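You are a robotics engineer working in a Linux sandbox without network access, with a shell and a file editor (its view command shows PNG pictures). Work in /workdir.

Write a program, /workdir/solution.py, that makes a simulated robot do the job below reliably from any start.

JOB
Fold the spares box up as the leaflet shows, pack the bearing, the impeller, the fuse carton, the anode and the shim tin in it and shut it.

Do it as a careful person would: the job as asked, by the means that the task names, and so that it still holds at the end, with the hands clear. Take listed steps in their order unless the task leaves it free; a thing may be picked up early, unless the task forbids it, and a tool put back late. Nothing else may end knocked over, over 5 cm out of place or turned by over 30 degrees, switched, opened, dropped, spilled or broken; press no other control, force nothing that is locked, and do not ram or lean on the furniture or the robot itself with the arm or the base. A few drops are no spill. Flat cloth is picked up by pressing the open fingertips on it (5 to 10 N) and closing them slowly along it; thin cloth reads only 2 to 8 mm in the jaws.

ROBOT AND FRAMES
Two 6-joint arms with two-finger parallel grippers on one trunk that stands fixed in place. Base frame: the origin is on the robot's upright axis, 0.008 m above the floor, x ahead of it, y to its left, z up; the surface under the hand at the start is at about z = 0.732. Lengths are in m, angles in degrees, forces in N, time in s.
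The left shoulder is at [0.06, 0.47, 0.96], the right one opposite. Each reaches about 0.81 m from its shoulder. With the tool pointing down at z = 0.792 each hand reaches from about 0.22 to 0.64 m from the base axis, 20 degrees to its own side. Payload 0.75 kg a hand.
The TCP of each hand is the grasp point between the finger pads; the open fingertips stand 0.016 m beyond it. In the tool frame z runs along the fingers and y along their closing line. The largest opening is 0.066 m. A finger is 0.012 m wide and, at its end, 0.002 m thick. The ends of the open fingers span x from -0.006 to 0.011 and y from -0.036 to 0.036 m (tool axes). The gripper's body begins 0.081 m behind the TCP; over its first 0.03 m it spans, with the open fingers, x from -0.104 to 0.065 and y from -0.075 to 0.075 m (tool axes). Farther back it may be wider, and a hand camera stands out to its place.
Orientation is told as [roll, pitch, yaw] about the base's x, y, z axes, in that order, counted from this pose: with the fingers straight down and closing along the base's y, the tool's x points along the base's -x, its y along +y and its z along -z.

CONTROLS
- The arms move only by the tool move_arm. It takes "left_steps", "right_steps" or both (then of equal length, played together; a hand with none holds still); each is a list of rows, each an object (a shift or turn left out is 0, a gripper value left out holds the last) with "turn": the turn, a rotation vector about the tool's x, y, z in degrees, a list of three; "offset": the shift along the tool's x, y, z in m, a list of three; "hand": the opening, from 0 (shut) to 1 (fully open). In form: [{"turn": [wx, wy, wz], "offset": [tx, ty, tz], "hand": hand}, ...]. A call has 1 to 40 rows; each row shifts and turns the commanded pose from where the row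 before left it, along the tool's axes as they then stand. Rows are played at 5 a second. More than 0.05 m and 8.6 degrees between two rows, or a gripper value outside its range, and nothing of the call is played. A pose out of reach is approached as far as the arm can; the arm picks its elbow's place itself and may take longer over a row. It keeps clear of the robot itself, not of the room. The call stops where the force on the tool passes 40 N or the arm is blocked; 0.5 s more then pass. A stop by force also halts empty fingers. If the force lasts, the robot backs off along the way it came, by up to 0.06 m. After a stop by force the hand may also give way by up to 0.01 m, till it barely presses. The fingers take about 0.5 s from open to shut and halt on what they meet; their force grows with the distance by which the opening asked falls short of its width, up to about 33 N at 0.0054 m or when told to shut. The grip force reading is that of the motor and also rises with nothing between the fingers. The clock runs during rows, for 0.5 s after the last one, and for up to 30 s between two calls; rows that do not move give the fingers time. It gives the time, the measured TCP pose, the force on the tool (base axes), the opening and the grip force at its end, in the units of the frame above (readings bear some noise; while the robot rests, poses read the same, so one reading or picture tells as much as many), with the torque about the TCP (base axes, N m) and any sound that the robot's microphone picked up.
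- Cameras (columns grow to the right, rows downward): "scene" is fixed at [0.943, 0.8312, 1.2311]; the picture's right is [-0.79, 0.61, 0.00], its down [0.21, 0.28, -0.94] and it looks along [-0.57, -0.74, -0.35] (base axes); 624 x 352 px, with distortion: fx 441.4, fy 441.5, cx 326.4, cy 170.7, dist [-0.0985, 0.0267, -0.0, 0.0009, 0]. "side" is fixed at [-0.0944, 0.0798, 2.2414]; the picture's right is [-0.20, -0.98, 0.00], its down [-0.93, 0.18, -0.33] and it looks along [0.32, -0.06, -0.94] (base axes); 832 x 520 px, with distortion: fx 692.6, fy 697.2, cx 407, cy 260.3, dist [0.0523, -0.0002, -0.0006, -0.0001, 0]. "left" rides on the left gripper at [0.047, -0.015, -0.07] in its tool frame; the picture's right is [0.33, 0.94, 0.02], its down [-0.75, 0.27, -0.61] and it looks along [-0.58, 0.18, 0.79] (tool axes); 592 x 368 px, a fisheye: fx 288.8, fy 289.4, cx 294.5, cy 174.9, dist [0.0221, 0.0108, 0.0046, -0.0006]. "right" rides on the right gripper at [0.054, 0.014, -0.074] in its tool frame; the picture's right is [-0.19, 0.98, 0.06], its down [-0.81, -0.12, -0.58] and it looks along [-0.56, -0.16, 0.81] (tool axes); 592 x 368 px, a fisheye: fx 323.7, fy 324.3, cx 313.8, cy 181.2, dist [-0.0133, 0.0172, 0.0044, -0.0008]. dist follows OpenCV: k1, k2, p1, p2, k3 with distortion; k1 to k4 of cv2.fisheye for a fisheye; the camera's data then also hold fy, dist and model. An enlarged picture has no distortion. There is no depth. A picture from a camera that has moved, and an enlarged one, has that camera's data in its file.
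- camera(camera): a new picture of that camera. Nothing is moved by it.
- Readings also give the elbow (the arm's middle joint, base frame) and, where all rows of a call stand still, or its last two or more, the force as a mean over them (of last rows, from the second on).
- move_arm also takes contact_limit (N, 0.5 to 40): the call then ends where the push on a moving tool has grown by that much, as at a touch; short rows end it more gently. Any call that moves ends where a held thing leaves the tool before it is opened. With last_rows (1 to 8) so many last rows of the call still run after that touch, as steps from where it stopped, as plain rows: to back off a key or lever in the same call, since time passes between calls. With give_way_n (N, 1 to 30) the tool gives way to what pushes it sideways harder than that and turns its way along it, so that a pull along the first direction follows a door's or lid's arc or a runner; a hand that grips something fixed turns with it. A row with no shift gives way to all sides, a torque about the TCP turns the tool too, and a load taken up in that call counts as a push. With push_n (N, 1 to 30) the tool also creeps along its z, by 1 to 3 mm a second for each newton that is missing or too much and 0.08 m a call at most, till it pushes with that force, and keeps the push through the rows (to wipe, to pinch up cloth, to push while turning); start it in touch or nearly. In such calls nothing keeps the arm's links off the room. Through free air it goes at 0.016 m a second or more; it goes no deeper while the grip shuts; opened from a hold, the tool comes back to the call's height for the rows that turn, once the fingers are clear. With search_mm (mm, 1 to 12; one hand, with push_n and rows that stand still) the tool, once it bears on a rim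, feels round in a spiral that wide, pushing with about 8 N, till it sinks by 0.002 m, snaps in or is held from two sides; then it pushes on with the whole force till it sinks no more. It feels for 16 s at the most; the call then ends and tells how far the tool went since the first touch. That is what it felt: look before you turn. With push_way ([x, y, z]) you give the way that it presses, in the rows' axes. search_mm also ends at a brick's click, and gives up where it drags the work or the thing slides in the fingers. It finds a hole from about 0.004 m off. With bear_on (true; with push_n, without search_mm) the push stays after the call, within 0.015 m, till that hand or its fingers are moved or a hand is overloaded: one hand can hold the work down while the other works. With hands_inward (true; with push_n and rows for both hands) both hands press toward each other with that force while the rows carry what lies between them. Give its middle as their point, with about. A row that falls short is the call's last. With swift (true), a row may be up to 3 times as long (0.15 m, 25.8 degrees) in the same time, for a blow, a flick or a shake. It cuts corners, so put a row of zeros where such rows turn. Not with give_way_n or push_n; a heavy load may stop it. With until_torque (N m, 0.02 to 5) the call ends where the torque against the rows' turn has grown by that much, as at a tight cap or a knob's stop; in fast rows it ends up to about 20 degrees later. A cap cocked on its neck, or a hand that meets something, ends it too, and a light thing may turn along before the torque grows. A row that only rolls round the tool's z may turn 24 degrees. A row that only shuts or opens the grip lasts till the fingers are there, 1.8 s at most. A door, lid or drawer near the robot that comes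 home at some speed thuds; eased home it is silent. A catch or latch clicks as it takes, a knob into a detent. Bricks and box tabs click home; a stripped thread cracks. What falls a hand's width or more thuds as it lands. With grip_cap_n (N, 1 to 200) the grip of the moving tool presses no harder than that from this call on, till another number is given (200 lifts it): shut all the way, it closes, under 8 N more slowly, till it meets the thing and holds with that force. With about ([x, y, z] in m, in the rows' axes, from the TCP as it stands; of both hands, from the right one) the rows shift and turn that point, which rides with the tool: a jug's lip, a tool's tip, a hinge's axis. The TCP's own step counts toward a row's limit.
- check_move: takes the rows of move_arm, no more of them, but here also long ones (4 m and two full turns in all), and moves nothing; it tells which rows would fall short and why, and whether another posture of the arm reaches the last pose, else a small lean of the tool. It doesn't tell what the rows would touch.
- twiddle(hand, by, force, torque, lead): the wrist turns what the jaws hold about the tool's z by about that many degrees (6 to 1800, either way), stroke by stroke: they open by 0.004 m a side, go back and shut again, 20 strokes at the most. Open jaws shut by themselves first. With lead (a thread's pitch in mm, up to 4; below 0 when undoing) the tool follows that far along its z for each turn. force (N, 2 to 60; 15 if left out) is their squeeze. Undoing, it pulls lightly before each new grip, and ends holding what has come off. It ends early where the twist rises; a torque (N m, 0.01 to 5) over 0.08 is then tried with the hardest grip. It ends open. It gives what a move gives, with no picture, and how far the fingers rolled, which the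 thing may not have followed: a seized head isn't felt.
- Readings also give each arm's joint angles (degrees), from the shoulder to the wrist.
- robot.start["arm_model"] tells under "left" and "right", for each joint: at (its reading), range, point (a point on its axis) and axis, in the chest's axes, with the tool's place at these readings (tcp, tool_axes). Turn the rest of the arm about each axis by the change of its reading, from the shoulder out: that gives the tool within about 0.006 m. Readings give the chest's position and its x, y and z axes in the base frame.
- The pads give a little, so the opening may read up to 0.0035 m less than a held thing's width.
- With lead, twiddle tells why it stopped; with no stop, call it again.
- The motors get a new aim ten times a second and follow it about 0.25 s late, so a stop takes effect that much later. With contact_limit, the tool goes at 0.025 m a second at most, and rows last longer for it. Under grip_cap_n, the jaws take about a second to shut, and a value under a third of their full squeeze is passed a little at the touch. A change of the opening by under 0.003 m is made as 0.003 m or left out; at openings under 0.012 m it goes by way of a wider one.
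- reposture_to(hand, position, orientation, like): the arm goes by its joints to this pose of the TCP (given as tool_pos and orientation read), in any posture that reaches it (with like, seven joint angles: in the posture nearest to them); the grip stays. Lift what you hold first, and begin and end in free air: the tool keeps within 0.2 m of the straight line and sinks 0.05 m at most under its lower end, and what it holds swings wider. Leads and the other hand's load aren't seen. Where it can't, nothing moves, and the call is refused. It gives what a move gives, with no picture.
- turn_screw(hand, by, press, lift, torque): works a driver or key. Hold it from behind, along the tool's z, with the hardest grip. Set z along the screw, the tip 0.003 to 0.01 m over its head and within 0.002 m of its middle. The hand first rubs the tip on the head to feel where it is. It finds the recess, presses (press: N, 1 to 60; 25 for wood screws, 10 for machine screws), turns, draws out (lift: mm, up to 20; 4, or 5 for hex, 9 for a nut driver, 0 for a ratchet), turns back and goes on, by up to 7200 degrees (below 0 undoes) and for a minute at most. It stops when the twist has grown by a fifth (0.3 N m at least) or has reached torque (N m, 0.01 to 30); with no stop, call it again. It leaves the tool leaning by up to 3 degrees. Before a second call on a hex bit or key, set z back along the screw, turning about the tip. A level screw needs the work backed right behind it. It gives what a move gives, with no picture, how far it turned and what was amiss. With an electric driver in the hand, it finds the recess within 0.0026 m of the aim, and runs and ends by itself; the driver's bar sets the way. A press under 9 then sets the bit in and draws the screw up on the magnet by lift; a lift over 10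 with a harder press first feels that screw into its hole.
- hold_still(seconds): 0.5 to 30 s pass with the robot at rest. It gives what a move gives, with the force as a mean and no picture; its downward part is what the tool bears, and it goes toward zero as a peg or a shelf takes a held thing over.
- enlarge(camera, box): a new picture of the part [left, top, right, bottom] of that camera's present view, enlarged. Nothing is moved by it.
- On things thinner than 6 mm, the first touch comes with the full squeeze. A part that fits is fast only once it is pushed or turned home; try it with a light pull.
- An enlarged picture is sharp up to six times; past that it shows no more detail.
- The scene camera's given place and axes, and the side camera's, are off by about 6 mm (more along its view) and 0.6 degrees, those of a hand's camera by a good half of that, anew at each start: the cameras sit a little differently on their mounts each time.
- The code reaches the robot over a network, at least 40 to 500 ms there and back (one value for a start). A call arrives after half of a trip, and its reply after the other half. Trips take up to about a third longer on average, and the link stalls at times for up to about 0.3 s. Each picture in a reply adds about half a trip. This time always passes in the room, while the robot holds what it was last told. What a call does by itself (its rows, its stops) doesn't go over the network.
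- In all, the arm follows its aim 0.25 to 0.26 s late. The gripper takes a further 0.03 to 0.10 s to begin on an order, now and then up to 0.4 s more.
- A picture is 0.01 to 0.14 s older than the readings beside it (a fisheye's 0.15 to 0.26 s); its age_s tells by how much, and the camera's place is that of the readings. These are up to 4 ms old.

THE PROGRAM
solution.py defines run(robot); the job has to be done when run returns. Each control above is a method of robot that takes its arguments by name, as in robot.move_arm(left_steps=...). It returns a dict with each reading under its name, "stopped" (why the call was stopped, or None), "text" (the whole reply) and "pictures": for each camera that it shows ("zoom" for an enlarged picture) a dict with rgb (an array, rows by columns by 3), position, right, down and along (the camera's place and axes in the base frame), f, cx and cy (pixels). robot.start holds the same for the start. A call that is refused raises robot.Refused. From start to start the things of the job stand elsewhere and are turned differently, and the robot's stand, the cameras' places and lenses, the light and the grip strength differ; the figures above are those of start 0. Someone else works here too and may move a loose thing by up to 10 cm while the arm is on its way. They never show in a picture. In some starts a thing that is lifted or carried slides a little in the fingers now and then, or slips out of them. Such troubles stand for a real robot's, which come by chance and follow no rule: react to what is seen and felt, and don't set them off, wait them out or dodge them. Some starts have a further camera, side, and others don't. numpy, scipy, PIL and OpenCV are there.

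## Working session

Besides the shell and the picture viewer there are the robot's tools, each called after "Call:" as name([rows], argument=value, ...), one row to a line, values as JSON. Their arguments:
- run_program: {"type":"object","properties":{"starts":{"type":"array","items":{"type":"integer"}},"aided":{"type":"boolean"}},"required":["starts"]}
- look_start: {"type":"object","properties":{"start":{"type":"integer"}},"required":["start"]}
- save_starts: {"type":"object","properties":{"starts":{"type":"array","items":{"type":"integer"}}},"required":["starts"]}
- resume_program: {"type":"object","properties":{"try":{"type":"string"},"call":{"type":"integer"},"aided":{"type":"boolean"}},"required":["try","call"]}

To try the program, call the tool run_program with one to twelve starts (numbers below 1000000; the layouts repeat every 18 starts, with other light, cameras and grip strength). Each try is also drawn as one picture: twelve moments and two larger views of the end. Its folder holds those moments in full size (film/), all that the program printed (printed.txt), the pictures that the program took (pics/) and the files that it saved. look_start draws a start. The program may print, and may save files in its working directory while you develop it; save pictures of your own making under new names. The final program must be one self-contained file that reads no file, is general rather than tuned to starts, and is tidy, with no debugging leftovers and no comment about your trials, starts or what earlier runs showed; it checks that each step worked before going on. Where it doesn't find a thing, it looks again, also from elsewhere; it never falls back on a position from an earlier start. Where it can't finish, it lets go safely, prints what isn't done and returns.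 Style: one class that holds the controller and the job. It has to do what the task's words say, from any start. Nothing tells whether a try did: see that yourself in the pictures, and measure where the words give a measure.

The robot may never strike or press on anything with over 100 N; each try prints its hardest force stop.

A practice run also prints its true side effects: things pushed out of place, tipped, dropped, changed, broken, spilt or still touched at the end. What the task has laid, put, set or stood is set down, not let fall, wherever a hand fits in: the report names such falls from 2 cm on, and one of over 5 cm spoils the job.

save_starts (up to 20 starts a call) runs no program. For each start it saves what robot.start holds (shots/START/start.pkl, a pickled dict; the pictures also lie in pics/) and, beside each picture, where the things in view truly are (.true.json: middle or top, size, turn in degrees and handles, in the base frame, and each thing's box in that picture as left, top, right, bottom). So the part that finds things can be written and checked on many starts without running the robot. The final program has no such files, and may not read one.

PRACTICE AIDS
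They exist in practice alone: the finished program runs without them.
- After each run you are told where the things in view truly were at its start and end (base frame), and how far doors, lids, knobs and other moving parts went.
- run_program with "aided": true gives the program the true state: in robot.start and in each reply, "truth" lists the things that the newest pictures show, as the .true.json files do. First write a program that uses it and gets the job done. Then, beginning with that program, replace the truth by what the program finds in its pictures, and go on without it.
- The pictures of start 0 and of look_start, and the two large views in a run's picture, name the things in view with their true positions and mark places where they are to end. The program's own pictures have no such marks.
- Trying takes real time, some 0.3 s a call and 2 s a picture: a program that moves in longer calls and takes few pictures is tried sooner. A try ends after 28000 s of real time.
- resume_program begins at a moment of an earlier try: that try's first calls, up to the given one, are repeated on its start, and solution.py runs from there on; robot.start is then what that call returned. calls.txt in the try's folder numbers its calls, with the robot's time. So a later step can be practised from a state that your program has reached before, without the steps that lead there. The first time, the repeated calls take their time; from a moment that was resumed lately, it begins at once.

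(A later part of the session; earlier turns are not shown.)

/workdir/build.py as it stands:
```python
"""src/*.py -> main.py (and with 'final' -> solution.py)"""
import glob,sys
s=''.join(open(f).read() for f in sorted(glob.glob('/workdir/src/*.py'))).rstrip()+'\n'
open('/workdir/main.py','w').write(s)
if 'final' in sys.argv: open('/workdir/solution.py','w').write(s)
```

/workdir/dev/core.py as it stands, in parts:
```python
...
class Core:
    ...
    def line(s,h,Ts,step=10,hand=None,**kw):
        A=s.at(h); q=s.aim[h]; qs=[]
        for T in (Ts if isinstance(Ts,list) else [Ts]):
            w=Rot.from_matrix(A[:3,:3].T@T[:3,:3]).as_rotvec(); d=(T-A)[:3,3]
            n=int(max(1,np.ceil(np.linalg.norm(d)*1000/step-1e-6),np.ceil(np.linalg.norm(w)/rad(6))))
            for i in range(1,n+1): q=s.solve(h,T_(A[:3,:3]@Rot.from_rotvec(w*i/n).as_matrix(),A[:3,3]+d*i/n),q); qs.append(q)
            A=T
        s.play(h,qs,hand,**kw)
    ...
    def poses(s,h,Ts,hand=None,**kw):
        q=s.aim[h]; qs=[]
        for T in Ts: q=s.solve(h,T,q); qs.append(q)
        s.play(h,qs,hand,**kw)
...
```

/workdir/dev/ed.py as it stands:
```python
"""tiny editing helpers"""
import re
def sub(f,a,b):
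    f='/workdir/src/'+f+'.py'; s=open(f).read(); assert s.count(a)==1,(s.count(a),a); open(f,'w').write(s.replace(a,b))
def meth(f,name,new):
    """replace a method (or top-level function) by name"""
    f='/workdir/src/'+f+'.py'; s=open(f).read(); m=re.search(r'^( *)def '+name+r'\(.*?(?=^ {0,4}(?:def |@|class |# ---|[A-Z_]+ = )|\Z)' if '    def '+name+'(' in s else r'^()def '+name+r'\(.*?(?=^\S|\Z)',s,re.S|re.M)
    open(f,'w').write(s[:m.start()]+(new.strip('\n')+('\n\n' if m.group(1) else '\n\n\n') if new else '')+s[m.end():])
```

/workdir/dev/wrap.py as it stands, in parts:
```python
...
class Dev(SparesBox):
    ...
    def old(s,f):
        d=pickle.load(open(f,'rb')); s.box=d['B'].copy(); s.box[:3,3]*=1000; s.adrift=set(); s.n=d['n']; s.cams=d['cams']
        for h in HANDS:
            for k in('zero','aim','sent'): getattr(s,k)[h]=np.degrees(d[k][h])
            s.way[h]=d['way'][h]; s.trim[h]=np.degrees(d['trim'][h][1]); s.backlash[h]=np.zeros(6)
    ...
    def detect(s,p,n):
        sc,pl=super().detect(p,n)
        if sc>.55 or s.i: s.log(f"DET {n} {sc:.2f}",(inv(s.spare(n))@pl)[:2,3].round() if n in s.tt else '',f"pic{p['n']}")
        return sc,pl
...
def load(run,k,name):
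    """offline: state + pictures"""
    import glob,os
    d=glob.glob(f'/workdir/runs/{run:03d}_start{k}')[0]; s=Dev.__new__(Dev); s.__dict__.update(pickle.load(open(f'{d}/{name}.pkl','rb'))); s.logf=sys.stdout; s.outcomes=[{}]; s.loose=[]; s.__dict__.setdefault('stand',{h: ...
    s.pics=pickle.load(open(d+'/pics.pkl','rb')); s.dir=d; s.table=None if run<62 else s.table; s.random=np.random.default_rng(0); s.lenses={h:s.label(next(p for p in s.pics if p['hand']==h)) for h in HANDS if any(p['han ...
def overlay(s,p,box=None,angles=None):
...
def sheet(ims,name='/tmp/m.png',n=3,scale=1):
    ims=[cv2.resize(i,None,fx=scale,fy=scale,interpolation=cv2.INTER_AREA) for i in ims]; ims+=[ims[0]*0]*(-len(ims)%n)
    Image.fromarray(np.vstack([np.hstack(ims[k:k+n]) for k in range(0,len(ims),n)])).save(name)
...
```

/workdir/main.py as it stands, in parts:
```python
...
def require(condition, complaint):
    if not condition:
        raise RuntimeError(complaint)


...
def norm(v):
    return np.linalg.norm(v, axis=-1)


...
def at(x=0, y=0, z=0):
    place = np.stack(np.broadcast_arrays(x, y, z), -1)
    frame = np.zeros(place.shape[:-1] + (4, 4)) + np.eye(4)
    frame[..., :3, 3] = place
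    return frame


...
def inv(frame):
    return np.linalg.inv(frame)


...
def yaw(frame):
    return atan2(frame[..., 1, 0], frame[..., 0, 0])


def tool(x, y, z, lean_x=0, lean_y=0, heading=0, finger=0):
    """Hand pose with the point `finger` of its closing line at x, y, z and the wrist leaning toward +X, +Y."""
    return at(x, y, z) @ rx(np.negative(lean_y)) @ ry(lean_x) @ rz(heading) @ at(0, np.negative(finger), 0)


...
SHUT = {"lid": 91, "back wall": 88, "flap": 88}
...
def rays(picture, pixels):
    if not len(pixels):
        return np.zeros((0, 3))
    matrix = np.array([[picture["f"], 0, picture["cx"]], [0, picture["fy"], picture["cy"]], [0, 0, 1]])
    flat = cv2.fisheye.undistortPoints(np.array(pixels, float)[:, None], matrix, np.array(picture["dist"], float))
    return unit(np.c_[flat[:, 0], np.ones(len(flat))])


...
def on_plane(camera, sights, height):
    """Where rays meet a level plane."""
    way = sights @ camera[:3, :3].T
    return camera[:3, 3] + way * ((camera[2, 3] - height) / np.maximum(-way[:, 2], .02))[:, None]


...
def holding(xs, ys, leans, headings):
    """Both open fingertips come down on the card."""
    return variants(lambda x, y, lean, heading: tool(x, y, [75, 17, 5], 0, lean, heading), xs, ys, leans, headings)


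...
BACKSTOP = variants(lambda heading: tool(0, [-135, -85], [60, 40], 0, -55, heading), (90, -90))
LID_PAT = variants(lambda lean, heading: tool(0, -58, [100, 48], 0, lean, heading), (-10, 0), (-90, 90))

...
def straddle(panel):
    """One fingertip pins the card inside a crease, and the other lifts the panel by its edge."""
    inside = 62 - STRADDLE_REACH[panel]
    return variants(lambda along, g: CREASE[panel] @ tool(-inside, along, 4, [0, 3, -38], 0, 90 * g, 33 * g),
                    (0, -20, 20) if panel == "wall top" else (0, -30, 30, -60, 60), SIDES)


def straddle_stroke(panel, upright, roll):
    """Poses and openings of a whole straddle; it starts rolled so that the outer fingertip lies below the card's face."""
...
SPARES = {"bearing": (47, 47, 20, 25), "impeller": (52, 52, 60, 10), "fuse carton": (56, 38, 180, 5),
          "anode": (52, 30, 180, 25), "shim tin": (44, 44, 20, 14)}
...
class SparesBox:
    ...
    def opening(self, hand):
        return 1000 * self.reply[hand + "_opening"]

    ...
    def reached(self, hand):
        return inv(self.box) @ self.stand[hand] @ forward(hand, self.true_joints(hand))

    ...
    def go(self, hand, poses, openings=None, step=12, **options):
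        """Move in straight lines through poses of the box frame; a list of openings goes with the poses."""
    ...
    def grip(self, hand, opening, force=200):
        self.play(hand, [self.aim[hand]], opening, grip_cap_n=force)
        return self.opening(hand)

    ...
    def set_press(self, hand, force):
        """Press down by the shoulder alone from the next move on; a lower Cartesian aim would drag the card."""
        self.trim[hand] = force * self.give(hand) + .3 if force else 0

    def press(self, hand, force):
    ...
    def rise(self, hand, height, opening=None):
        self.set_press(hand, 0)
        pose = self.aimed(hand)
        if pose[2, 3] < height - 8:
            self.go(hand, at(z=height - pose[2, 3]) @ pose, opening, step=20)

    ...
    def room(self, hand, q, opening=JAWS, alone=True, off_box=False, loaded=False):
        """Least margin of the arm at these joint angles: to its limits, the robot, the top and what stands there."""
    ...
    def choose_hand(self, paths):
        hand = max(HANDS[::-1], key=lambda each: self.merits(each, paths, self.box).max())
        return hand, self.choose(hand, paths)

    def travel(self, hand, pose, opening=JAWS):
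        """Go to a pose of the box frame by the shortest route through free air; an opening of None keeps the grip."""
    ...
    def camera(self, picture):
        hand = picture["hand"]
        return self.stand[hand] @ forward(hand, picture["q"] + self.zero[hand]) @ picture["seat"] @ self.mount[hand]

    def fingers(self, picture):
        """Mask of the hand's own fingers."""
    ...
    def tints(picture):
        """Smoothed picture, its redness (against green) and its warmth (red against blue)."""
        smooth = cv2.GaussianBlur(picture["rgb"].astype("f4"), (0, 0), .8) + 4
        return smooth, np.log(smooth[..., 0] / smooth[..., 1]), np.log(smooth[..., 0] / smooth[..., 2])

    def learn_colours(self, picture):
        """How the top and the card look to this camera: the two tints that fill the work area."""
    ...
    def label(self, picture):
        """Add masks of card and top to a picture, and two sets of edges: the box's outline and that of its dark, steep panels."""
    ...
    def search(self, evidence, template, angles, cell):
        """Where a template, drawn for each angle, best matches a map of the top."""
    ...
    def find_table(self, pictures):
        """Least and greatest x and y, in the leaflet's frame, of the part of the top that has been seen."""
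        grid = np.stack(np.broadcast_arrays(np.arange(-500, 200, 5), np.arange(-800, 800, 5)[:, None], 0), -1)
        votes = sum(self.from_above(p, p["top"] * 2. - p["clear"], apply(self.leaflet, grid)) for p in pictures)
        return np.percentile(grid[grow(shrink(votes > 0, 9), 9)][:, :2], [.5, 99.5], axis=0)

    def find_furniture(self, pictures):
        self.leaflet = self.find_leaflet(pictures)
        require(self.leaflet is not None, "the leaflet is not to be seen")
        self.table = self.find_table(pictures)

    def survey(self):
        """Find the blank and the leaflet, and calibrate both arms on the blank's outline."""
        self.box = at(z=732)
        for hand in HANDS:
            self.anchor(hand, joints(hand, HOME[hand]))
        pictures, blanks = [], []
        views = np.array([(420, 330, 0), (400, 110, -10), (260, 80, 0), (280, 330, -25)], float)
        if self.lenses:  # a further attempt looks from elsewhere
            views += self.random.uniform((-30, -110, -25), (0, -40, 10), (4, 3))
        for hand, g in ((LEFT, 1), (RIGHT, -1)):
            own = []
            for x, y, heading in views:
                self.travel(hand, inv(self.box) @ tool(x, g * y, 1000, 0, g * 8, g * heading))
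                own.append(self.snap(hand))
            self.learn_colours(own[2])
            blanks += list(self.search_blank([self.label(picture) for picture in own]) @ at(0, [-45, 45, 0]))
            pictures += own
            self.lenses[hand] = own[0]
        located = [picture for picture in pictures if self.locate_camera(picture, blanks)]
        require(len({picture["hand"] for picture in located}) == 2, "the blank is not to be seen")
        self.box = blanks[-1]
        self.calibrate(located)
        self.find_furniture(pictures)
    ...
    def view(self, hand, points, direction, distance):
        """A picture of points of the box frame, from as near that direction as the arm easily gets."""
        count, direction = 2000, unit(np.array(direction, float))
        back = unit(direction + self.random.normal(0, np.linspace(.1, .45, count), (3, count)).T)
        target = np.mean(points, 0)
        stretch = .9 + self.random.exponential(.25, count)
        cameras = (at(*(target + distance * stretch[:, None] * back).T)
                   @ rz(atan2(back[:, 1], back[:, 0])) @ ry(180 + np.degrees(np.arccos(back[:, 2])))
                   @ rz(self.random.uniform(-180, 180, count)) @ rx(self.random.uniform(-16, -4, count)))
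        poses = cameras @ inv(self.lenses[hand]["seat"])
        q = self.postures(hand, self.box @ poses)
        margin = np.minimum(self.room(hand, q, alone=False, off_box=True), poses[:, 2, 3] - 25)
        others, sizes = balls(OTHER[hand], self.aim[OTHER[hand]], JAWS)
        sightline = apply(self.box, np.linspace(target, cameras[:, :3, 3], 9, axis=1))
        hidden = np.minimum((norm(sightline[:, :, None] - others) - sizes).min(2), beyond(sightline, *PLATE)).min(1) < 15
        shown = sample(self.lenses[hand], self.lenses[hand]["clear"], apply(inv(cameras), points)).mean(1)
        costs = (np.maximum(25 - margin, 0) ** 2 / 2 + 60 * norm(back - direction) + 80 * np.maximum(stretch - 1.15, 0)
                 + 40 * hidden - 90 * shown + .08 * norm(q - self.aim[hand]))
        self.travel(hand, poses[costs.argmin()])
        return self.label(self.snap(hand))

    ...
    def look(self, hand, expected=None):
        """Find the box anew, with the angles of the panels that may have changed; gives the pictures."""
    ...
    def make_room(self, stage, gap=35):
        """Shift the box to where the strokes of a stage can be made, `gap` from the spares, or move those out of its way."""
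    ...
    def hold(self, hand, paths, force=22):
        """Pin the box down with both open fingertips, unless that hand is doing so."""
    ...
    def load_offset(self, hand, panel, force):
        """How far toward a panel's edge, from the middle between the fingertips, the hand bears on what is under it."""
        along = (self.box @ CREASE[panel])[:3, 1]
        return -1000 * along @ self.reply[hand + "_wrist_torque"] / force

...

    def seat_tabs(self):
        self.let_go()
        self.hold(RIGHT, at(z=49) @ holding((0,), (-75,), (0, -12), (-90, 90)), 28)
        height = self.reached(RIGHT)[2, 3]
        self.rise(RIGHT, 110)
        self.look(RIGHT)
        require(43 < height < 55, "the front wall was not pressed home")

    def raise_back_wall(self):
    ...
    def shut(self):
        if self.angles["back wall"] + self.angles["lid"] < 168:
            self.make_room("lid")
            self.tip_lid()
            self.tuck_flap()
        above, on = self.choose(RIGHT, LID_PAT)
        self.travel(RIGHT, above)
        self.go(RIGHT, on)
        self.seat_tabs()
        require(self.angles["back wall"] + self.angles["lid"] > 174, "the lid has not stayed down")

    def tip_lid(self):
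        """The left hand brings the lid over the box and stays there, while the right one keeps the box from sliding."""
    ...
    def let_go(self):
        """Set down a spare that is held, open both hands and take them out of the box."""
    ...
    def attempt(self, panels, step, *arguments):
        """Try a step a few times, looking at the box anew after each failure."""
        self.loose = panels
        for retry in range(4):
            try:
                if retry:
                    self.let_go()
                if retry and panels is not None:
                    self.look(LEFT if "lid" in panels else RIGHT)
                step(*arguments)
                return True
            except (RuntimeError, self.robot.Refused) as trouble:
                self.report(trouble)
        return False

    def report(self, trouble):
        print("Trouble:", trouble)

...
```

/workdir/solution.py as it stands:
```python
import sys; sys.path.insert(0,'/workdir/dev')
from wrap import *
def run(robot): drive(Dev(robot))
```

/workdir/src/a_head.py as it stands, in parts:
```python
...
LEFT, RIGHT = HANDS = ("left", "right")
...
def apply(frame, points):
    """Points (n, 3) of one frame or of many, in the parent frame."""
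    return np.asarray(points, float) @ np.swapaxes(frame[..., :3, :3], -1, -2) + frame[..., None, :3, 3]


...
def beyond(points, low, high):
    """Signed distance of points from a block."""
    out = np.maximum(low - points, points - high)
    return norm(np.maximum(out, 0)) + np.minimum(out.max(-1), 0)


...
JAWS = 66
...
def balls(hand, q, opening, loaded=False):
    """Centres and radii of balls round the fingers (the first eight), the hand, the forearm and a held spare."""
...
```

```bash
cd /workdir; for k in 38 42 45 50; do echo == $k; dev/lg 72 $k 0 999 | grep -v -E "^OFF|^DET" | grep -B3 "^FAIL" | cut -c1-125; done; dev/lg 72 51 | awk '/MARK s17/,/MARK s18/' | tail -8
```

```text
== 38
19 l survey/travel [109 -59 117] w66 N0 P-1 @3,-0,2,1
41 r survey/travel [-59 -59 104] w66 N0 P-1 @3,2,-1,1
82 r view/travel [-42 -359 193] w66 N0 P21 stopped in row 6 40 N
FAIL 0 stopped in row 6 40 N
--
595 r transfer/grip [63 -255 2] w0 N0 P-2
596 r let_go/grip [63 -255 2] w24 N0 P-2
SEEK True 1 ['anode', 'shim tin', 'fuse carton']
FAIL 16 the fuse carton is not in the jaws
--
690 r hold/press [-1 -77 42] w65 N0 P30
691 r seat_tabs/rise [3 -75 110] w66 N0 P0 @6,-7,-2,-0
697 LOOK q0.92 1s [-2 0 0] bw88/88 l95/95 fl90/84
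FAIL 19 the front wall was not pressed home
== 42
145 r prise/grip [119 -28 -2] w56 N5 P20
146 r prise/grip [116 -28 -2] w62 N1 P-1 @2,5,-3,0
153 LOOK q0.94 0s [0 0 0] fs0/0
FAIL 1 the far side does not come off the top
--
163 r prise/press [115 -29 -2] w65 N0 P26
168 r prise/grip [114 -28 -2] w62 N10 P20
169 r fold_side/prise [109 -27 13] w53 N0 P-15 stopped in row 9 41 N
FAIL 1 stopped in row 9 41 N
--
411 r roll_front_wall/latch_tabs [-52 -78 13] w10 N33 P1 nfe91 fw91 wt9 @11,8,-3,-0
412 r roll_front_wall/latch_tabs [-51 -79 14] w5 N33 P4 nfe90 wt-1 iw10 @10,6,-3,-0
413 r latch_tabs/grip [-51 -79 14] w5 N34 P5
FAIL 6 the inner wall has not come along
--
488 l fold_ear [-25 92 20] w66 N0 P-0 nbe80
489 l fold_ear [-27 101 81] w66 N0 P2 nbe77
491 l fold_ear [-92 41 21] w8 N15 P2 nbe172 ns91 stopped in row 15 40 N
FAIL 9 stopped in row 15 40 N
== 45
195 r fold_ear/travel [97 -119 79] w65 N0 P-1 @3,1,-1,1
196 r fold_ear [29 -102 79] w65 N0 P-2 ffe60 fs72
198 r fold_ear [94 -43 20] w8 N16 P2 ffe172 fs88 stopped in row 15 40 N
FAIL 3 stopped in row 15 40 N
== 50
72 r prise/press [115 59 -1] w65 N0 P27
75 r prise/grip [117 60 -2] w57 N8 P17
76 r fold_side/prise [111 60 14] w51 N6 P12 fs40 @0,1,-4,1 right hand out of reach, approached as far as the arm can: row 10 
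FAIL 1 the right hand does not reach
--
135 r prise/press [-120 -60 -2] w66 N0 P27
138 r prise/grip [-116 -61 -2] w58 N9 P23
139 r fold_side/prise [-110 -60 15] w50 N0 P47 ns16 stopped in row 10 40 N
FAIL 2 stopped in row 10 40 N
521 r pack/transfer [57 -35 13] w43 N12 P7
522 r transfer/grip [57 -35 12] w52 N0 P5
523 r pack/transfer [55 -35 76] w52 N0 P1
529 LOOK q0.97 1s [0 0 0] fbe97/86
DET shim tin 0.80 [1. -0.] pic525
DET shim tin 0.75 [3. 2.] pic527
DET shim tin 0.83 [-0. 2.] pic529
MARK s18 529 t=1460 real=1595
```

```bash
cd /workdir && grep -n -E "^(6[5-9]|7[0-9]|8[0-3]) |DET|SEEK" runs/072_start38/log.txt | head -32 | cut -c1-100; sed -n 80,83p runs/072_start38/calls.txt | cut -c1-250; cat > /tmp/a.py <<'E'
import sys; sys.path.insert(0,'/workdir/dev')
from wrap import *
s=load(72,38,'s0'); print(s.leaflet[:3,3],yaw(s.leaflet),s.table)
P=[p for p in s.pics if 72<p['n']<=82]
for p in P: print(p['n'],p['hand'],p['q'],(inv(s.leaflet)@s.camera(p))[:3,3])
sheet([overlay(s,p) for p in P[-3:]],scale=.7)
E
python3 /tmp/a.py
```

```text
35:DET bearing 0.83 [-1. -0.] pic4
36:DET bearing 0.76 [-1.  1.] pic6
37:DET fuse carton 0.90 [-0. -1.] pic12
38:DET fuse carton 0.83 [-0. -2.] pic14
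39:DET fuse carton 0.87 [ 1. -1.] pic18
40:DET anode 0.79 [ 0. -1.] pic12
41:DET anode 0.66 [-2.  1.] pic14
42:DET shim tin 0.70 [-2.  0.] pic12
45:66 r view/travel [  60 -125  171] w66 N0 P-2  @4,1,-1,1
46:68 r park/travel [-243 -248  265] w66 N0 P-1  @4,1,-1,1
47:69 l view/travel [-102  253  225] w66 N0 P-2  @4,1,-1,1
48:71 l park/travel [147 451 266] w66 N0 P3  @4,1,-1,1
49:72 r view/travel [  50 -210  207] w66 N0 P-4  @4,1,-1,1
50:74 r park/travel [-243 -248  265] w66 N0 P1  @4,1,-1,1
51:75 l view/travel [ 92 212 217] w66 N0 P3  @4,1,-1,1
52:77 l view/travel [-39 314 182] w66 N0 P-0  @4,1,-1,1
53:79 l park/travel [147 451 265] w66 N0 P8  @4,1,-1,1
54:80 r view/travel [ -20 -358  207] w66 N0 P-0  @4,1,-1,1
55:82 r view/travel [ -42 -359  193] w66 N0 P21  @4,1,-1,1 stopped in row 6 (right hand): the force 
92:DET bearing 0.76 [-1. -0.] pic87
93:DET fuse carton 0.60 [4. 3.] pic91
94:DET fuse carton 0.66 [-1. -2.] pic95
95:DET fuse carton 0.91 [-1. -1.] pic97
96:DET anode 0.80 [-0.  0.] pic89
97:DET anode 0.81 [-0. -1.] pic95
104:DET shim tin 0.59 [-2.  2.] pic154
107:DET impeller 0.82 [ 2. -1.] pic157
113:DET shim tin 0.72 [1. 1.] pic166
114:SEEK True 9 ['bearing', 'fuse carton', 'anode', 'shim tin', 'impeller']
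478:DET bearing 0.70 [ 0. -2.] pic554
493:DET bearing 0.60 [-0. -1.] pic566
494:DET bearing 0.61 [-1.  1.] pic568
80 290.6 s move_arm
81 290.9 s camera
82 294.0 s move_arm
83 294.4 s enlarge
[578.   52.  746.2] 36.0 [[-345.  -495. ]
 [ 195.   610.9]]
73 right [14.6 33.6 66.1 34.7 76.5 41.8] [-231.2 -205.8  296.9]
76 left [-38.1  33.2  61.7 -12.7 106.8 -22.7] [-102.4  219.8  320.6]
78 left [-57.3  11.6 101.5  -6.3  88.  -13.4] [-225.8  340.4  285.8]
81 right [-5.1 28.1 76.3 37.  78.  34. ] [-319.3 -340.1  296.5]
```

View /tmp/m.png

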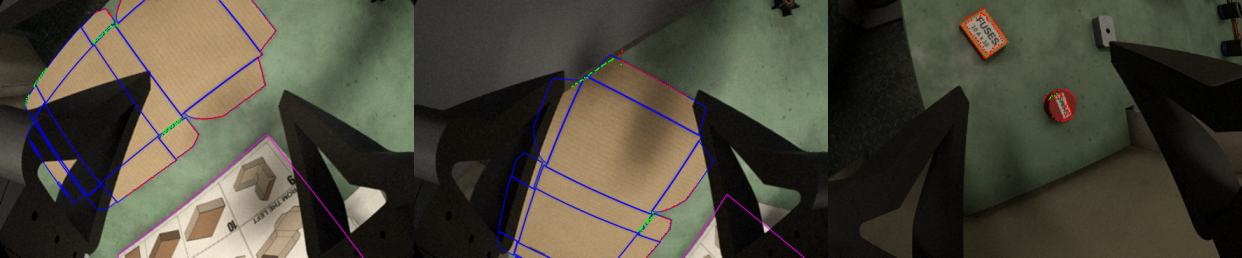

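```bash
cd /workdir && grep -E "^82 " runs/072_start38/log.txt | cut -c1-400; grep -E "^8[4-6] " runs/072_start38/log.txt | cut -c1-200; ls runs/072_start38/pics | sed -n 30,40p | tr '\n' ' '; cat > /tmp/a.py <<'E'
import sys; sys.path.insert(0,'/workdir/dev')
from wrap import *
im=np.array(Image.open('/workdir/runs/072_start38/sheet.png'))[:368,:592]
import glob
f=sorted(glob.glob('/workdir/shots/2/pics/*scene.png'))[0]
sheet([im[...,:3],cv2.resize(np.array(Image.open(f))[...,:3],(592,368))],n=2)
E
python3 /tmp/a.py
```

```text
82 r view/travel [ -42 -359  193] w66 N0 P21  @4,1,-1,1 stopped in row 6 (right hand): the force on the tool passed its limit at 40 N (the readings are from after the stop); the commanded pose is now the me
84 l survey/anchor [298 395 277] w0 N0 P0  @394,-63,12,30
85 r survey/anchor [ 295 -402  274] w0 N0 P0  @394,-63,12,30
86 l survey/travel [413 222 269] w66 N0 P1  @394,-63,12,30
036_left.png 039_left.json 039_left.png 042_left.json 042_left.png 045_left.json 045_left.png 048_left.json 048_left.png 050_left.json 050_left.png 
```

View /tmp/m.png

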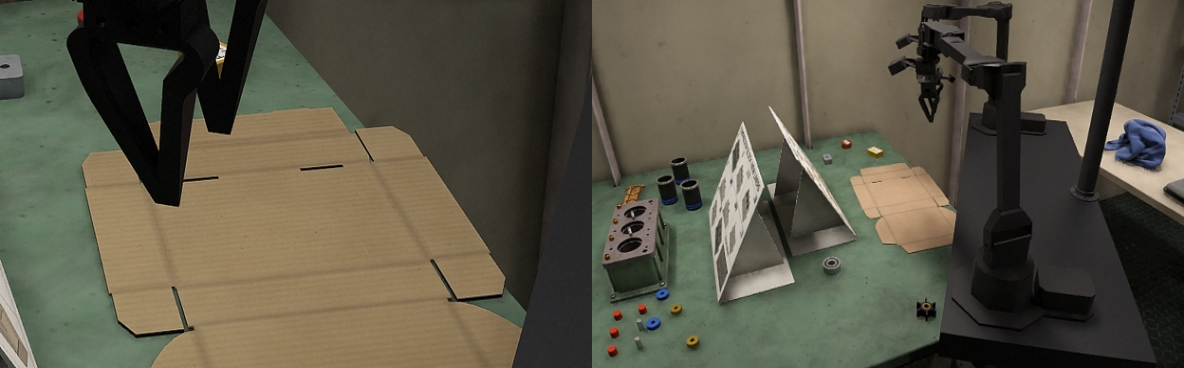

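```bash
cd /workdir && cat > /tmp/a.py <<'E'
import sys; sys.path.insert(0,'/workdir/dev')
from wrap import *
s=load(72,38,'s0')
P=[s.label(p) for p in s.pics if p['n']<=65]
print(len(P),s.find_table(P),s.find_table(P[:8]))
p=[p for p in s.pics if p['n']==81][0]
c,r=balls(RIGHT,p['q']+s.zero[RIGHT],66); c=apply(s.stand[RIGHT],c); L=apply(inv(s.leaflet),c); i=np.argsort(L[:,1]-r)[:4]; print(np.c_[L[i],r[i],i], s.room(RIGHT,p['q']+s.zero[RIGHT]))
s.table=s.find_table(P); s.spares={}
for n in SPARES: print(n,[round(float(s.detect(q,n)[0]),2) for q in P[:8]])
print([ (q['n'],round(float(s.detect(s.label(q),'impeller')[0]),2)) for q in s.pics if 65<q['n']<82])
for k in (37,41,43,45,50,53,36,42,52,51,44): print(k,load(72,k,'s0').table.ravel(),end='; ')
E
python3 /tmp/a.py; sed -n 120,173p src/a_head.py
```

```text
28 [[-345. -495.]
 [ 195.  605.]] [[-345. -495.]
 [ 195.  590.]]
[[-308.7 -470.4  266.6   32.    19. ]
 [-365.6 -442.8  374.7   33.    22. ]
 [-321.5 -442.5  289.5   22.    20. ]
 [-352.  -426.4  347.3   30.    18. ]] -82.42211607207548
DET bearing 0.83 [ 0. -1.] pic4
DET bearing 0.77 [-1. -1.] pic6
bearing [0.83, 0.77, 0.21, 0.2, 0.21, 0.24, 0.12, 0.13]
impeller [0.15, 0.17, 0.13, 0.14, 0.2, 0.21, 0.11, 0.19]
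DET fuse carton 0.90 [-1. -1.] pic12
DET fuse carton 0.83 [-1. -1.] pic14
DET fuse carton 0.87 [-0. -1.] pic18
fuse carton [0.34, 0.24, 0.21, 0.21, 0.9, 0.83, 0.2, 0.87]
DET anode 0.79 [-0. -2.] pic12
DET anode 0.66 [-2.  1.] pic14
anode [0.43, 0.16, 0.17, 0.23, 0.79, 0.66, 0.25, 0.4]
DET shim tin 0.70 [-0.  1.] pic12
shim tin [0.21, 0.23, 0.18, 0.21, 0.7, 0.5, 0.16, 0.53]
[(67, 0.19), (70, 0.15), (73, 0.2), (76, 0.14), (78, 0.22), (81, 0.18)]
37 [-350. -535.  190.  585.]; 41 [-355. -535.  190.  575.]; 43 [-355. -540.  185.  575.]; 45 [-355. -530.  195.  580.]; 50 [-355. -540.  185.  580.]; 53 [-340. -550.  195.  575.]; 36 [-370. -510.  190.  610.]; 42 [-350. -515.  195.  605.]; 52 [-345. -540.  190.  570.]; 51 [-355. -540.  195.  585.]; 44 [-350. -540.  195.  575.]; JAWS = 66
SHOULDER_STIFFNESS = 5200  # N mm a degree
PLATE = np.array([[-400, -700, 0], [170, 700, 833]])  # the robot's own mounting plate
TURRET = 112, 1050  # radius and top of what each arm stands on
HOME = {LEFT: at(300, 400, 1010), RIGHT: at(300, -400, 1010)}
# Balls (x, y, z, radius) round one finger, and round the rest of the hand.
FINGER_BALLS = np.array([(0, 1, 4, 4), (2, 5, 18, 8), (4, 10, 35, 12), (7, 14, 60, 17)])
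HAND_BALLS = np.array([(x, y, 101, 9) for x in (-7, 15) for y in (-66, 66)]
                      + [(4, y, 111, 20) for y in (-55, -28, 0, 28, 55)]
                      + [(4, 0, 141, 33), (4, 0, 181, 30), (86, 0, 121, 32), (49, 0, 131, 22)])
FOREARM_BALLS = np.array([(0, 0, z, 33) for z in range(FOREARM, 0, -50)])
LOAD_BALLS = np.array([(x, y, 5, 14) for x in (-16, 16) for y in (-16, 16)])
TIP_CORNERS = [(-3.5, 34.7 * g, 0) for g in SIDES]  # the corners of the open fingers that stand out in their pictures
FINGER_HULL = np.array([(-5, -1, -1), (6, -1, -1), (-5, 2, -1), (6, 2, -1), (-12, 3, 50), (-12, 25, 50),
                        (24, 3, 50), (24, 25, 50), (-20, 4, 72), (-20, 28, 72), (28, 4, 72), (28, 28, 72)])


def links(hand, q):
    """Frames of the elbow, the wrist and the hand for joint angles (..., 6)."""
    q = np.moveaxis(q, -1, 0)
    elbow = at(*SHOULDER[hand]) @ rz(q[0]) @ ry(q[1]) @ at(*UPPER_ARM) @ ry(q[2])
    wrist = elbow @ at(z=FOREARM) @ rz(q[3])
    return elbow, wrist, wrist @ ry(q[4]) @ rz(q[5]) @ at(z=WRIST_TO_TCP) @ TCP_TO_HAND


def forward(hand, q):
    return links(hand, q)[2]


def joints(hand, pose):
    """Joint angles for hand poses; out of reach, the elbow's goes on below its range."""
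    flange = pose @ inv(at(z=WRIST_TO_TCP) @ TCP_TO_HAND)
    x, y, z = np.moveaxis(flange[..., :3, 3] - SHOULDER[hand], -1, 0)
    upper, crank = np.hypot(UPPER_ARM[0], UPPER_ARM[2]), atan2(UPPER_ARM[0], UPPER_ARM[2])
    c = (x * x + y * y + z * z - upper ** 2 - FOREARM ** 2) / (2 * upper * FOREARM)
    bend = np.degrees(np.arccos(np.clip(c, -1, 1)))
    waist = atan2(y, x)
    shoulder = atan2(np.hypot(x, y), z) - atan2(FOREARM * sin(bend), upper + FOREARM * cos(bend)) - crank
    m = ry(-shoulder - bend - crank) @ rz(-waist) @ flange
    return np.stack([waist, shoulder, bend + crank - 60 * np.maximum(c - 1, 0),
                     atan2(m[..., 1, 2], m[..., 0, 2]), np.degrees(np.arccos(np.clip(m[..., 2, 2], -1, 1))),
                     atan2(m[..., 2, 1], -m[..., 2, 0])], -1)


def lag(hand, q, way):
    """How far gravity and friction leave each joint from its command, after it has moved that way."""
    elbow, wrist, pose = links(hand, q)
    outward = np.array([cos(q[0]), sin(q[0]), 0]) / 1000
    e, w, g = elbow[:3, 3], wrist[:3, 3], apply(pose, [(24, 0, 113)])[0]
    masses = [(.545, e), (.73, e + .625 * (w - e)), (.705, g)]
    at_shoulder, at_elbow = (9.81 * sum(m * (p - o) @ outward for m, p in masses) for o in (SHOULDER[hand], e))
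    at_wrist = np.cross(g - w, [0, 0, -.0069])
    middle = [0, .35 + .152 * at_shoulder, .09 * at_elbow,
              1.3 * wrist[:3, 2] @ at_wrist, .4 * wrist[:3, 1] @ at_wrist, 0]
```

```bash
cd /workdir && cat > /tmp/a.py <<'E'
import sys; sys.path.insert(0,'/workdir/dev')
from wrap import *
s=load(72,38,'s0'); print(s.colours); L=s.leaflet
b=s.box; s.box=at(z=732); z=(s.zero,s.mount,s.stand); s.zero={h:np.zeros(6) for h in HANDS}; s.mount={h:np.eye(4) for h in HANDS}; s.stand=dict(s.mount)
s.learn_colours(s.pics[2]); s.learn_colours(s.pics[6]); print(s.colours); s.box=b; s.zero,s.mount,s.stand=z; s.table=None
P=[s.label(p) for p in s.pics[:26]]
for Q in (P[:8],P):
    s.find_furniture(Q); print(s.leaflet[:3,3],yaw(s.leaflet),s.table.ravel())
for p in s.pics:
    r=s.room(p['hand'],p['q']+s.zero[p['hand']])
    if r<15: print(p['n'],p['hand'],round(r),end='; ')
for k in (37,41,43,45,50,53,36,42,52,51,44):
    s=load(72,k,'s0'); s.spares={}; print(k,[(p['n'],round(r)) for p in s.pics for r in [s.room(p['hand'],p['q']+s.zero[p['hand']])] if r<3])
E
python3 /tmp/a.py
```

```text
{'left': (np.float32(-0.13208245), np.float32(0.16973308), np.float32(0.46893826)), 'right': (np.float32(-0.1231757), np.float32(0.19898511), np.float32(0.60157555))}
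{'left': (np.float32(-0.13101093), np.float32(0.1708088), np.float32(0.47076294)), 'right': (np.float32(0.08500135), np.float32(0.19975021), np.float32(0.59944093))}
[578.   52.  746.2] 36.0 [-345. -790.  195.  585.]
[581.   49.  746.2] 36.0 [-495. -790.  195.  790.]
554 left -1; 37 []
41 []
43 []
45 []
50 []
53 []
36 []
42 []
52 []
51 []
44 []
```

```bash
cd /workdir && cat > /tmp/e.py <<'E'
import sys; sys.path.insert(0,'/workdir/dev')
from ed import *
meth('c_see','learn_colours','''    def learn_colours(self, pictures):
        """How the top and the card look to a camera: the least and the most red of the tints that fill the work area."""
        samples = []
        for picture in pictures:
            smooth, redness, warmth = self.tints(picture)
            rows, columns = np.nonzero(~self.fingers(picture) & (smooth.max(2) > 50))
            x, y, _ = on_plane(self.camera(picture), rays(picture, np.c_[columns, rows]), self.box[2, 3]).T
            samples.append(np.dstack([redness, warmth])[rows, columns][(x > 230) & (x < 500) & (np.abs(y) < 400)])
        red, warm = np.vstack(samples).T
        top, card = np.percentile(red, [5, 95])
        for _ in range(5):
            share = (red - top) / (card - top)
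            top, card = np.median(red[share < .2]), np.median(red[share > .8])
        self.colours[pictures[0]["hand"]] = top, card, np.median(warm[share > .8])
''')
sub('c_see','self.learn_colours(own[2])','self.learn_colours(own)')
sub('c_see','''        self.table = self.find_table(pictures)
''','''        self.table = self.find_table(pictures)
        require(self.table[0, 1] > -700, "the wall at the end of the top is not to be seen")
''')
sub('c_see','''        self.box = at(z=732)
''','''        self.box, self.leaflet, self.table = at(z=732), None, None
''')
sub('d_look','''        self.travel(hand, poses[costs.argmin()])
''','''        if margin[costs.argmin()] > 0:
            self.travel(hand, poses[costs.argmin()])
''')
meth('e_job','seat_tabs','''    def seat_tabs(self):
        self.let_go()
        self.hold(RIGHT, at(z=49) @ holding((0,), (-75,), (0, -12), (-90, 90)), 28)
        height = self.reached(RIGHT)[2, 3]
        self.rise(RIGHT, 110)
        self.look(RIGHT, {})
        require(41 < height < 55, "the front wall was not pressed home")
''')
sub('e_job','''            self.make_room("lid")
            self.tip_lid()''','''            self.make_room("lid")
            self.seat_tabs()  # carrying the box by its front wall draws them up a little
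            self.tip_lid()''')
sub('e_job','''        self.seat_tabs()
        require(self.angles["back wall"] + self.angles["lid"] > 174''','''        self.rise(RIGHT, 110)
        self.look(RIGHT, SHUT)
        require(self.angles["back wall"] + self.angles["lid"] > 174''')
sub('a_strokes','tool(0, -58, [100, 48], 0','tool(0, -58, [100, 49], 0')
E
python3 /tmp/e.py && python3 build.py && cat > /tmp/a.py <<'E'
import sys,glob; sys.path.insert(0,'/workdir/dev')
from wrap import *
from multiprocessing import Pool
def one(a):
    s=load(*a,'s0'); old=dict(s.colours); L,T=s.leaflet,s.table
    b=s.box; s.box=at(z=732); z=(s.zero,s.mount,s.stand); s.zero={h:np.zeros(6) for h in HANDS}; s.mount={h:np.eye(4) for h in HANDS}; s.stand=dict(s.mount)
    s.learn_colours(s.pics[:4]); s.learn_colours(s.pics[4:8]); s.box=b; s.zero,s.mount,s.stand=z; s.table=None
    s.find_furniture([s.label(p) for p in s.pics[:8]])
    return a,np.r_[[np.subtract(s.colours[h],old[h]) for h in HANDS]].ravel()*100,norm((s.leaflet-L)[:3,3]),(s.table-T).ravel()
with Pool(2) as p: R=p.map(one,[(r,int(d.split('start')[1])) for r in (69,70,72) for d in glob.glob(f'/workdir/runs/0{r}_start*')])
print(len(R),np.abs([r[1] for r in R]).max(0),max(r[2] for r in R),np.abs([r[3] for r in R]).max(0))
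for r in R:
    if np.abs(r[1][[0,1,3,4]]).max()>2.5 or r[2]>8: print(r)
E
OMP_NUM_THREADS=1 python3 /tmp/a.py
```

```text
29 [3.1 0.6 0.9 2.4 2.8 2.8] 10.816653826391969 [ 40.  50.  15. 165.]
((69, 8), array([ 0.9, -0.1, -0.2,  1. , -0.9, -1.4], dtype=float32), np.float64(9.486832980505138), array([  0.,  50.,   0., 165.]))
((69, 3), array([ 1.6, -0.3, -0.6, -0.1,  0.1,  0.2], dtype=float32), np.float64(10.816653826391969), array([-4.7, 10. ,  0. ,  5. ]))
((70, 10), array([ 3.1, -0.3, -0.8,  1.7, -0.7, -1.8], dtype=float32), np.float64(0.0), array([15.,  0., 10., -5.]))
((72, 45), array([ 2. , -0.2, -0.7,  0.5, -0.4, -1.6], dtype=float32), np.float64(9.486832980505138), array([  0., -10.,   0., 100.]))
((72, 53), array([ 1.1, -0.1, -0.6,  0.3,  2.8,  2.8], dtype=float32), np.float64(4.242640687119285), array([ 0.,  0.,  0., 70.]))
((72, 37), array([ 1.7, -0.3, -0.9,  1.2, -0.3, -0.8], dtype=float32), np.float64(9.486832980505138), array([  0., -10.,   5.,  85.]))
```

```bash
cd /workdir && cat > dev/pr2.py <<'E'
import sys,re,glob
R=[]
for d in sorted(sum([glob.glob(f'/workdir/runs/0{r}_start*') for r in sys.argv[1].split(',')],[])):
    L=open(d+'/log.txt').read().split('\n'); step=0; cur=None; line={}
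    for l in L:
        if l.startswith('MARK'): step+=1
        if 'prise/press' in l and (cur is None): cur=dict(off=[],h=l.split()[1],w=None,mx=0,stop='')
        if cur is None: continue
        if l.startswith('OFF'): cur['off'].append(int(l.split()[1]))
        m=re.search(r'\[ *(-?\d+) +(-?\d+) +(-?\d+)\] w(\d+) N(\d+)',l)
        if 'prise/press' in l: cur['p']=[int(m[i]) for i in(1,2,3)]
        if 'prise/grip' in l and cur['w'] is None: cur['w']=int(m[4]); k=step==5; cur['d']=abs(int(m[1+k]))-abs(cur['p'][k])
        if 'stopped' in l and 'limit' in l: cur['stop']='S'
        if 'LOOK' in l:
            res=int(re.search(r'(?:fs|ns|wt)-?\d+/(-?\d+)',l)[1])
            line.setdefault(step,[]).append(f"{cur['h']}{abs(cur['p'][step==5])}:{','.join(map(str,cur['off']))} w{cur['w']}{cur.get('d',0):+d}{cur['stop']}>{res}"); cur=None
    for k,v in line.items():
        if str(k) in sys.argv[2]: print(d.split('start')[1],k,' | '.join(v))
E
python3 dev/pr2.py 70,72 12
```

```text
10 1 r116:12 w55+3>0 | r115:15,17,-10 w63+0>19
10 2 r119:23,-29 w58-3>15
11 1 r114:37,19,19,-44 w63-1>0 | r113:41,17,17,16,-46 w64+0>0 | r113:30,19,19,18,17,19,-23 w63+1>5 | r114:11 w55+4>5 | r113:40,20,19,-43 w63+0>23
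11 2 r120:20,-37 w58-4>2 | r120:15,-34 w57-4>13
12 1 l116:27,35,7 w62+0>10
12 2 r118:49,-19 w60-5>21
13 1 r114:10 w54+4>0 | r114:30,13,12,-6 w64+0>0 | r113:38,6 w55+5>0 | r114:28,11 w59+2>17
13 2 r119:34,17 w58-3>17
18 1 r117:37,25,22,-54 w60-2>0 | r116:17,18,11,-42 w61-1>1 | r113: wNone+0S>1 | r114:15 w56+4>1 | r114:29,19,18,-43 w63-1>22
18 2 r117:28,16 w59+1>20
21 1 r113:37,11 w58+3>14
21 2 l115:35,23,-32 w63-1>21
22 1 r114:33,21,19,-45 w63+0>0 | r114:20,21,19,-25 w64+0>0 | r114:29,10 w56+3>16
22 2 r117:45,4 w60-2>19
26 1 r115:39,25,4 w62+0>22
26 2 l120:28,11 w58-4>18
33 1 r115:10 w57+4>17
33 2 r117:-20 w60-2>22
36 1 r114:29,18 w60+2>18
36 2 r117:30,17 w59-1>13
37 1 r118:39,23,24,-50 w60-3>0 | r117: wNone+0S>0 | r120:31,45,-49 w59-4>20
37 2 r117:39,-15 w61-2>22
38 1 l117:22,21,-8 w61-1>20
38 2 r119:-10 w59-4>21
41 1 r117:35,23,-28 w61-1>20
41 2 r117:46,-34 w59-2>18
42 1 r115:12 w56+3>0 | r115:9,10,26,-44 w62-1>0 | r116:10 w56+3>0 | r116:10 w56+2>0 | r115:11,9,20,-27 w62-1>0 | r115:10 w56+4>0 | r115:23,19,19,-45 w62-1S>0 | r115:12 w56+3>0 | r116:13,21,19,-47 w62-2>0 | r114:28,18,16,-52 w63+0>0 | r114:27,18 w58+2>18
42 2 r119:-29 w59-4>20
43 1 r115:20,23,23,-45 w62-2>0 | r114:36,21,21,-52 w63-1>0 | r113:14,13,21,-31 w63+1>0 | r115:31,21 w58+1>18
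43 2 r116:30,21,-30 w62-2>21
44 1 r115:25,13 w57+2>18
44 2 l117:24,13 w60-1>19
45 1 r113:29,10 w58+3>16
45 2 r118:26,19,-34 w60-3>0 | r118:32,-3,-29 w59-2>0 | r117:36,19,-38 w60-2>18
50 1 r115:27,10 w57+2>15
50 2 r120:30,-34 w58-4S>16
51 1 r114:12 w56+3>19
51 2 r117:-22 w61-2>22
52 1 r115:32,12 w56+2>17
52 2 r120:26,-26 w58-4>12
53 1 l113: wNone+0S>0 | l117: wNone+0S>0 | l117:38,38,-6 w61-2>15
53 2 r116:22,6 w61-2>15
```

```bash
cd /workdir && python3 dev/pr2.py 70,72 5 | sed 's/r1[0-9][0-9]://g'
```

```text
10 5 28,25,18 w59-3>5 | 29,23,10,-38 w61-2>11
11 5 27,27,16 w59-2>5 | 27,29,6,-39 w63-1>11
12 5 28,23,-4 w61-2>10
13 5 28,23,-7 w56-4>0 | 18,16,-21 w62-2>2 | 21,15,-10 w61-1>7 | 19 w56+4>8 | 27,19,-28 w59-3>14
18 5 33,-29 w57-4>8 | 29,-5 w58-3>14
21 5 38,-20 w57-5>5 | 32,16,-36 w58-5>11
22 5 36,15 w57-2>9 | 37,18,-34 w60-2>13
26 5 42,-17 w59-3>4 | 25,-29 w58-6>7
33 5 28,7 w58-2>4 | 23,17,-32 w62-1>6
36 5 25,-26 w60-4>7 | 28,-5 w59-3>13
37 5 32,26,12 w62-1>11
38 5 26,20,-27 w58-4>9 | 26,21,-14 w58-3>14
41 5 29,16 w56+3>0 | 27,28,21,-46 w63-1>8 | 23,16,-12 w62+0>13
42 5 28,24,-24 w58-4>2 | 31,22,-24 w62-2>10
43 5 24,19,-34 w58-4>6 | 24,-12 w59-2>14
44 5 41,-30 w59-5>8
45 5 23,24,22,-29 w59-3>0 | 23,19,3,-45 w61-1>3 | 22,24,-13 w62-1>10
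50 5 21,19,11 w58-3>8 | 19,16,-3,-37 w60-2>14
51 5 28,-9 w57-3>8 | 34,-12 w60-2>15
52 5 25,25,-9 w62-2>8 | 30,26,-30 w62+0>15
53 5 30,20,-27 w58-4>7 | 41,22,0,-32 w62-1>12
```

```bash
cd /workdir && cat > /tmp/e.py <<'E'
import sys; sys.path.insert(0,'/workdir/dev')
from ed import *
meth('e_job','prise','''    def lift_edge(self, hand, panel, upright, limits):
        """One straddle; first the hand rolls a step toward its inner fingertip for each limit that the load lies beyond."""
        poses, openings = straddle_stroke(panel, upright, -3.8)
        self.travel(hand, poses[0])
        self.go(hand, poses[1:3], step=15)
        self.press(hand, 26)
        for roll, limit in zip((-3.1, -2.4, -1.7), limits):
            if self.load_offset(hand, panel, 26) < limit:
                break
            poses, openings = straddle_stroke(panel, upright, roll)
            self.go(hand, poses[2])
        self.go(hand, poses[3], openings[3], grip_cap_n=12)
        caught = self.grip(hand, openings[3], 12) > 55
        if caught:
            self.go(hand, poses[4:-5], openings[4:-5])
        self.set_press(hand, 4)
        self.grip(hand, self.opening(hand) + 6, 12)
        if caught:
            self.go(hand, poses[-5:], openings[-5:])
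        self.rise(hand, 75, JAWS)

    def prise(self, panel, least):
        """Lift a flat panel far enough that its edge stays off the top."""
        self.let_go()
        for limits in 2 * [(0, 18), (0, 0), (0,), (0, 18, 18)]:
            if self.angles[panel] > least:
                return
            hand, path = self.choose_hand(straddle(panel))
            try:
                self.lift_edge(hand, panel, path[0], limits)
            except RuntimeError as trouble:
                self.report(trouble)
                self.let_go()
            self.look(hand, {panel: 14})
        require(self.angles[panel] > least, f"the {panel} does not come off the top")
''')
sub('e_job','for retry in range(4):','for retry in range(5):')
E
python3 /tmp/e.py && python3 build.py && sed -n 1,60p src/a_head.py && dev/dry2 20 0 2>&1 | tail -5
```

```text
"""Fold the spares box, pack the five spares in it and shut it.

Lengths are in mm and angles in degrees, except in the calls to the robot.
Box frame: origin in the middle of the base panel, +X away from the robot, +Y toward the lid.
Hand frame: origin between the fingertips, z toward the wrist, y along the closing line.
"""
from contextlib import suppress
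from itertools import compress, product

import cv2
import numpy as np
from scipy.ndimage import map_coordinates
from scipy.optimize import least_squares
from scipy.spatial import cKDTree
from scipy.spatial.transform import Rotation

LEFT, RIGHT = HANDS = ("left", "right")
OTHER = {LEFT: RIGHT, RIGHT: LEFT}
SIDES = {1: "far", -1: "near"}


def require(condition, complaint):
    if not condition:
        raise RuntimeError(complaint)


# ---------------------------------------------------------------- geometry

def sin(a):
    return np.sin(np.radians(a))


def cos(a):
    return np.cos(np.radians(a))


def atan2(y, x):
    return np.degrees(np.arctan2(y, x))


def norm(v):
    return np.linalg.norm(v, axis=-1)


def unit(v):
    return v / (norm(v)[..., None] + 1e-12)


def at(x=0, y=0, z=0):
    place = np.stack(np.broadcast_arrays(x, y, z), -1)
    frame = np.zeros(place.shape[:-1] + (4, 4)) + np.eye(4)
    frame[..., :3, 3] = place
    return frame


def turn(axis, angle):
    frame = np.zeros(np.shape(angle) + (4, 4)) + np.eye(4)
    i, j = (axis + 1) % 3, (axis + 2) % 3
    frame[..., i, i] = frame[..., j, j] = cos(angle)
    frame[..., j, i] = sin(angle)
0: 318 -247 -1 g16 l14 1> 341 -67 -1 g37 l13 2>> 390 -69 -12 g44 l16 4>> 387 -68 2 g34 l5 6>> 390 -74 5 g35 l6 !! 6 not come along 12>> 370 -93 1 g98 l26 bL-5 iR20 !! 15 as slipped out fR17 aR17 sL17 T799 cpu32
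```

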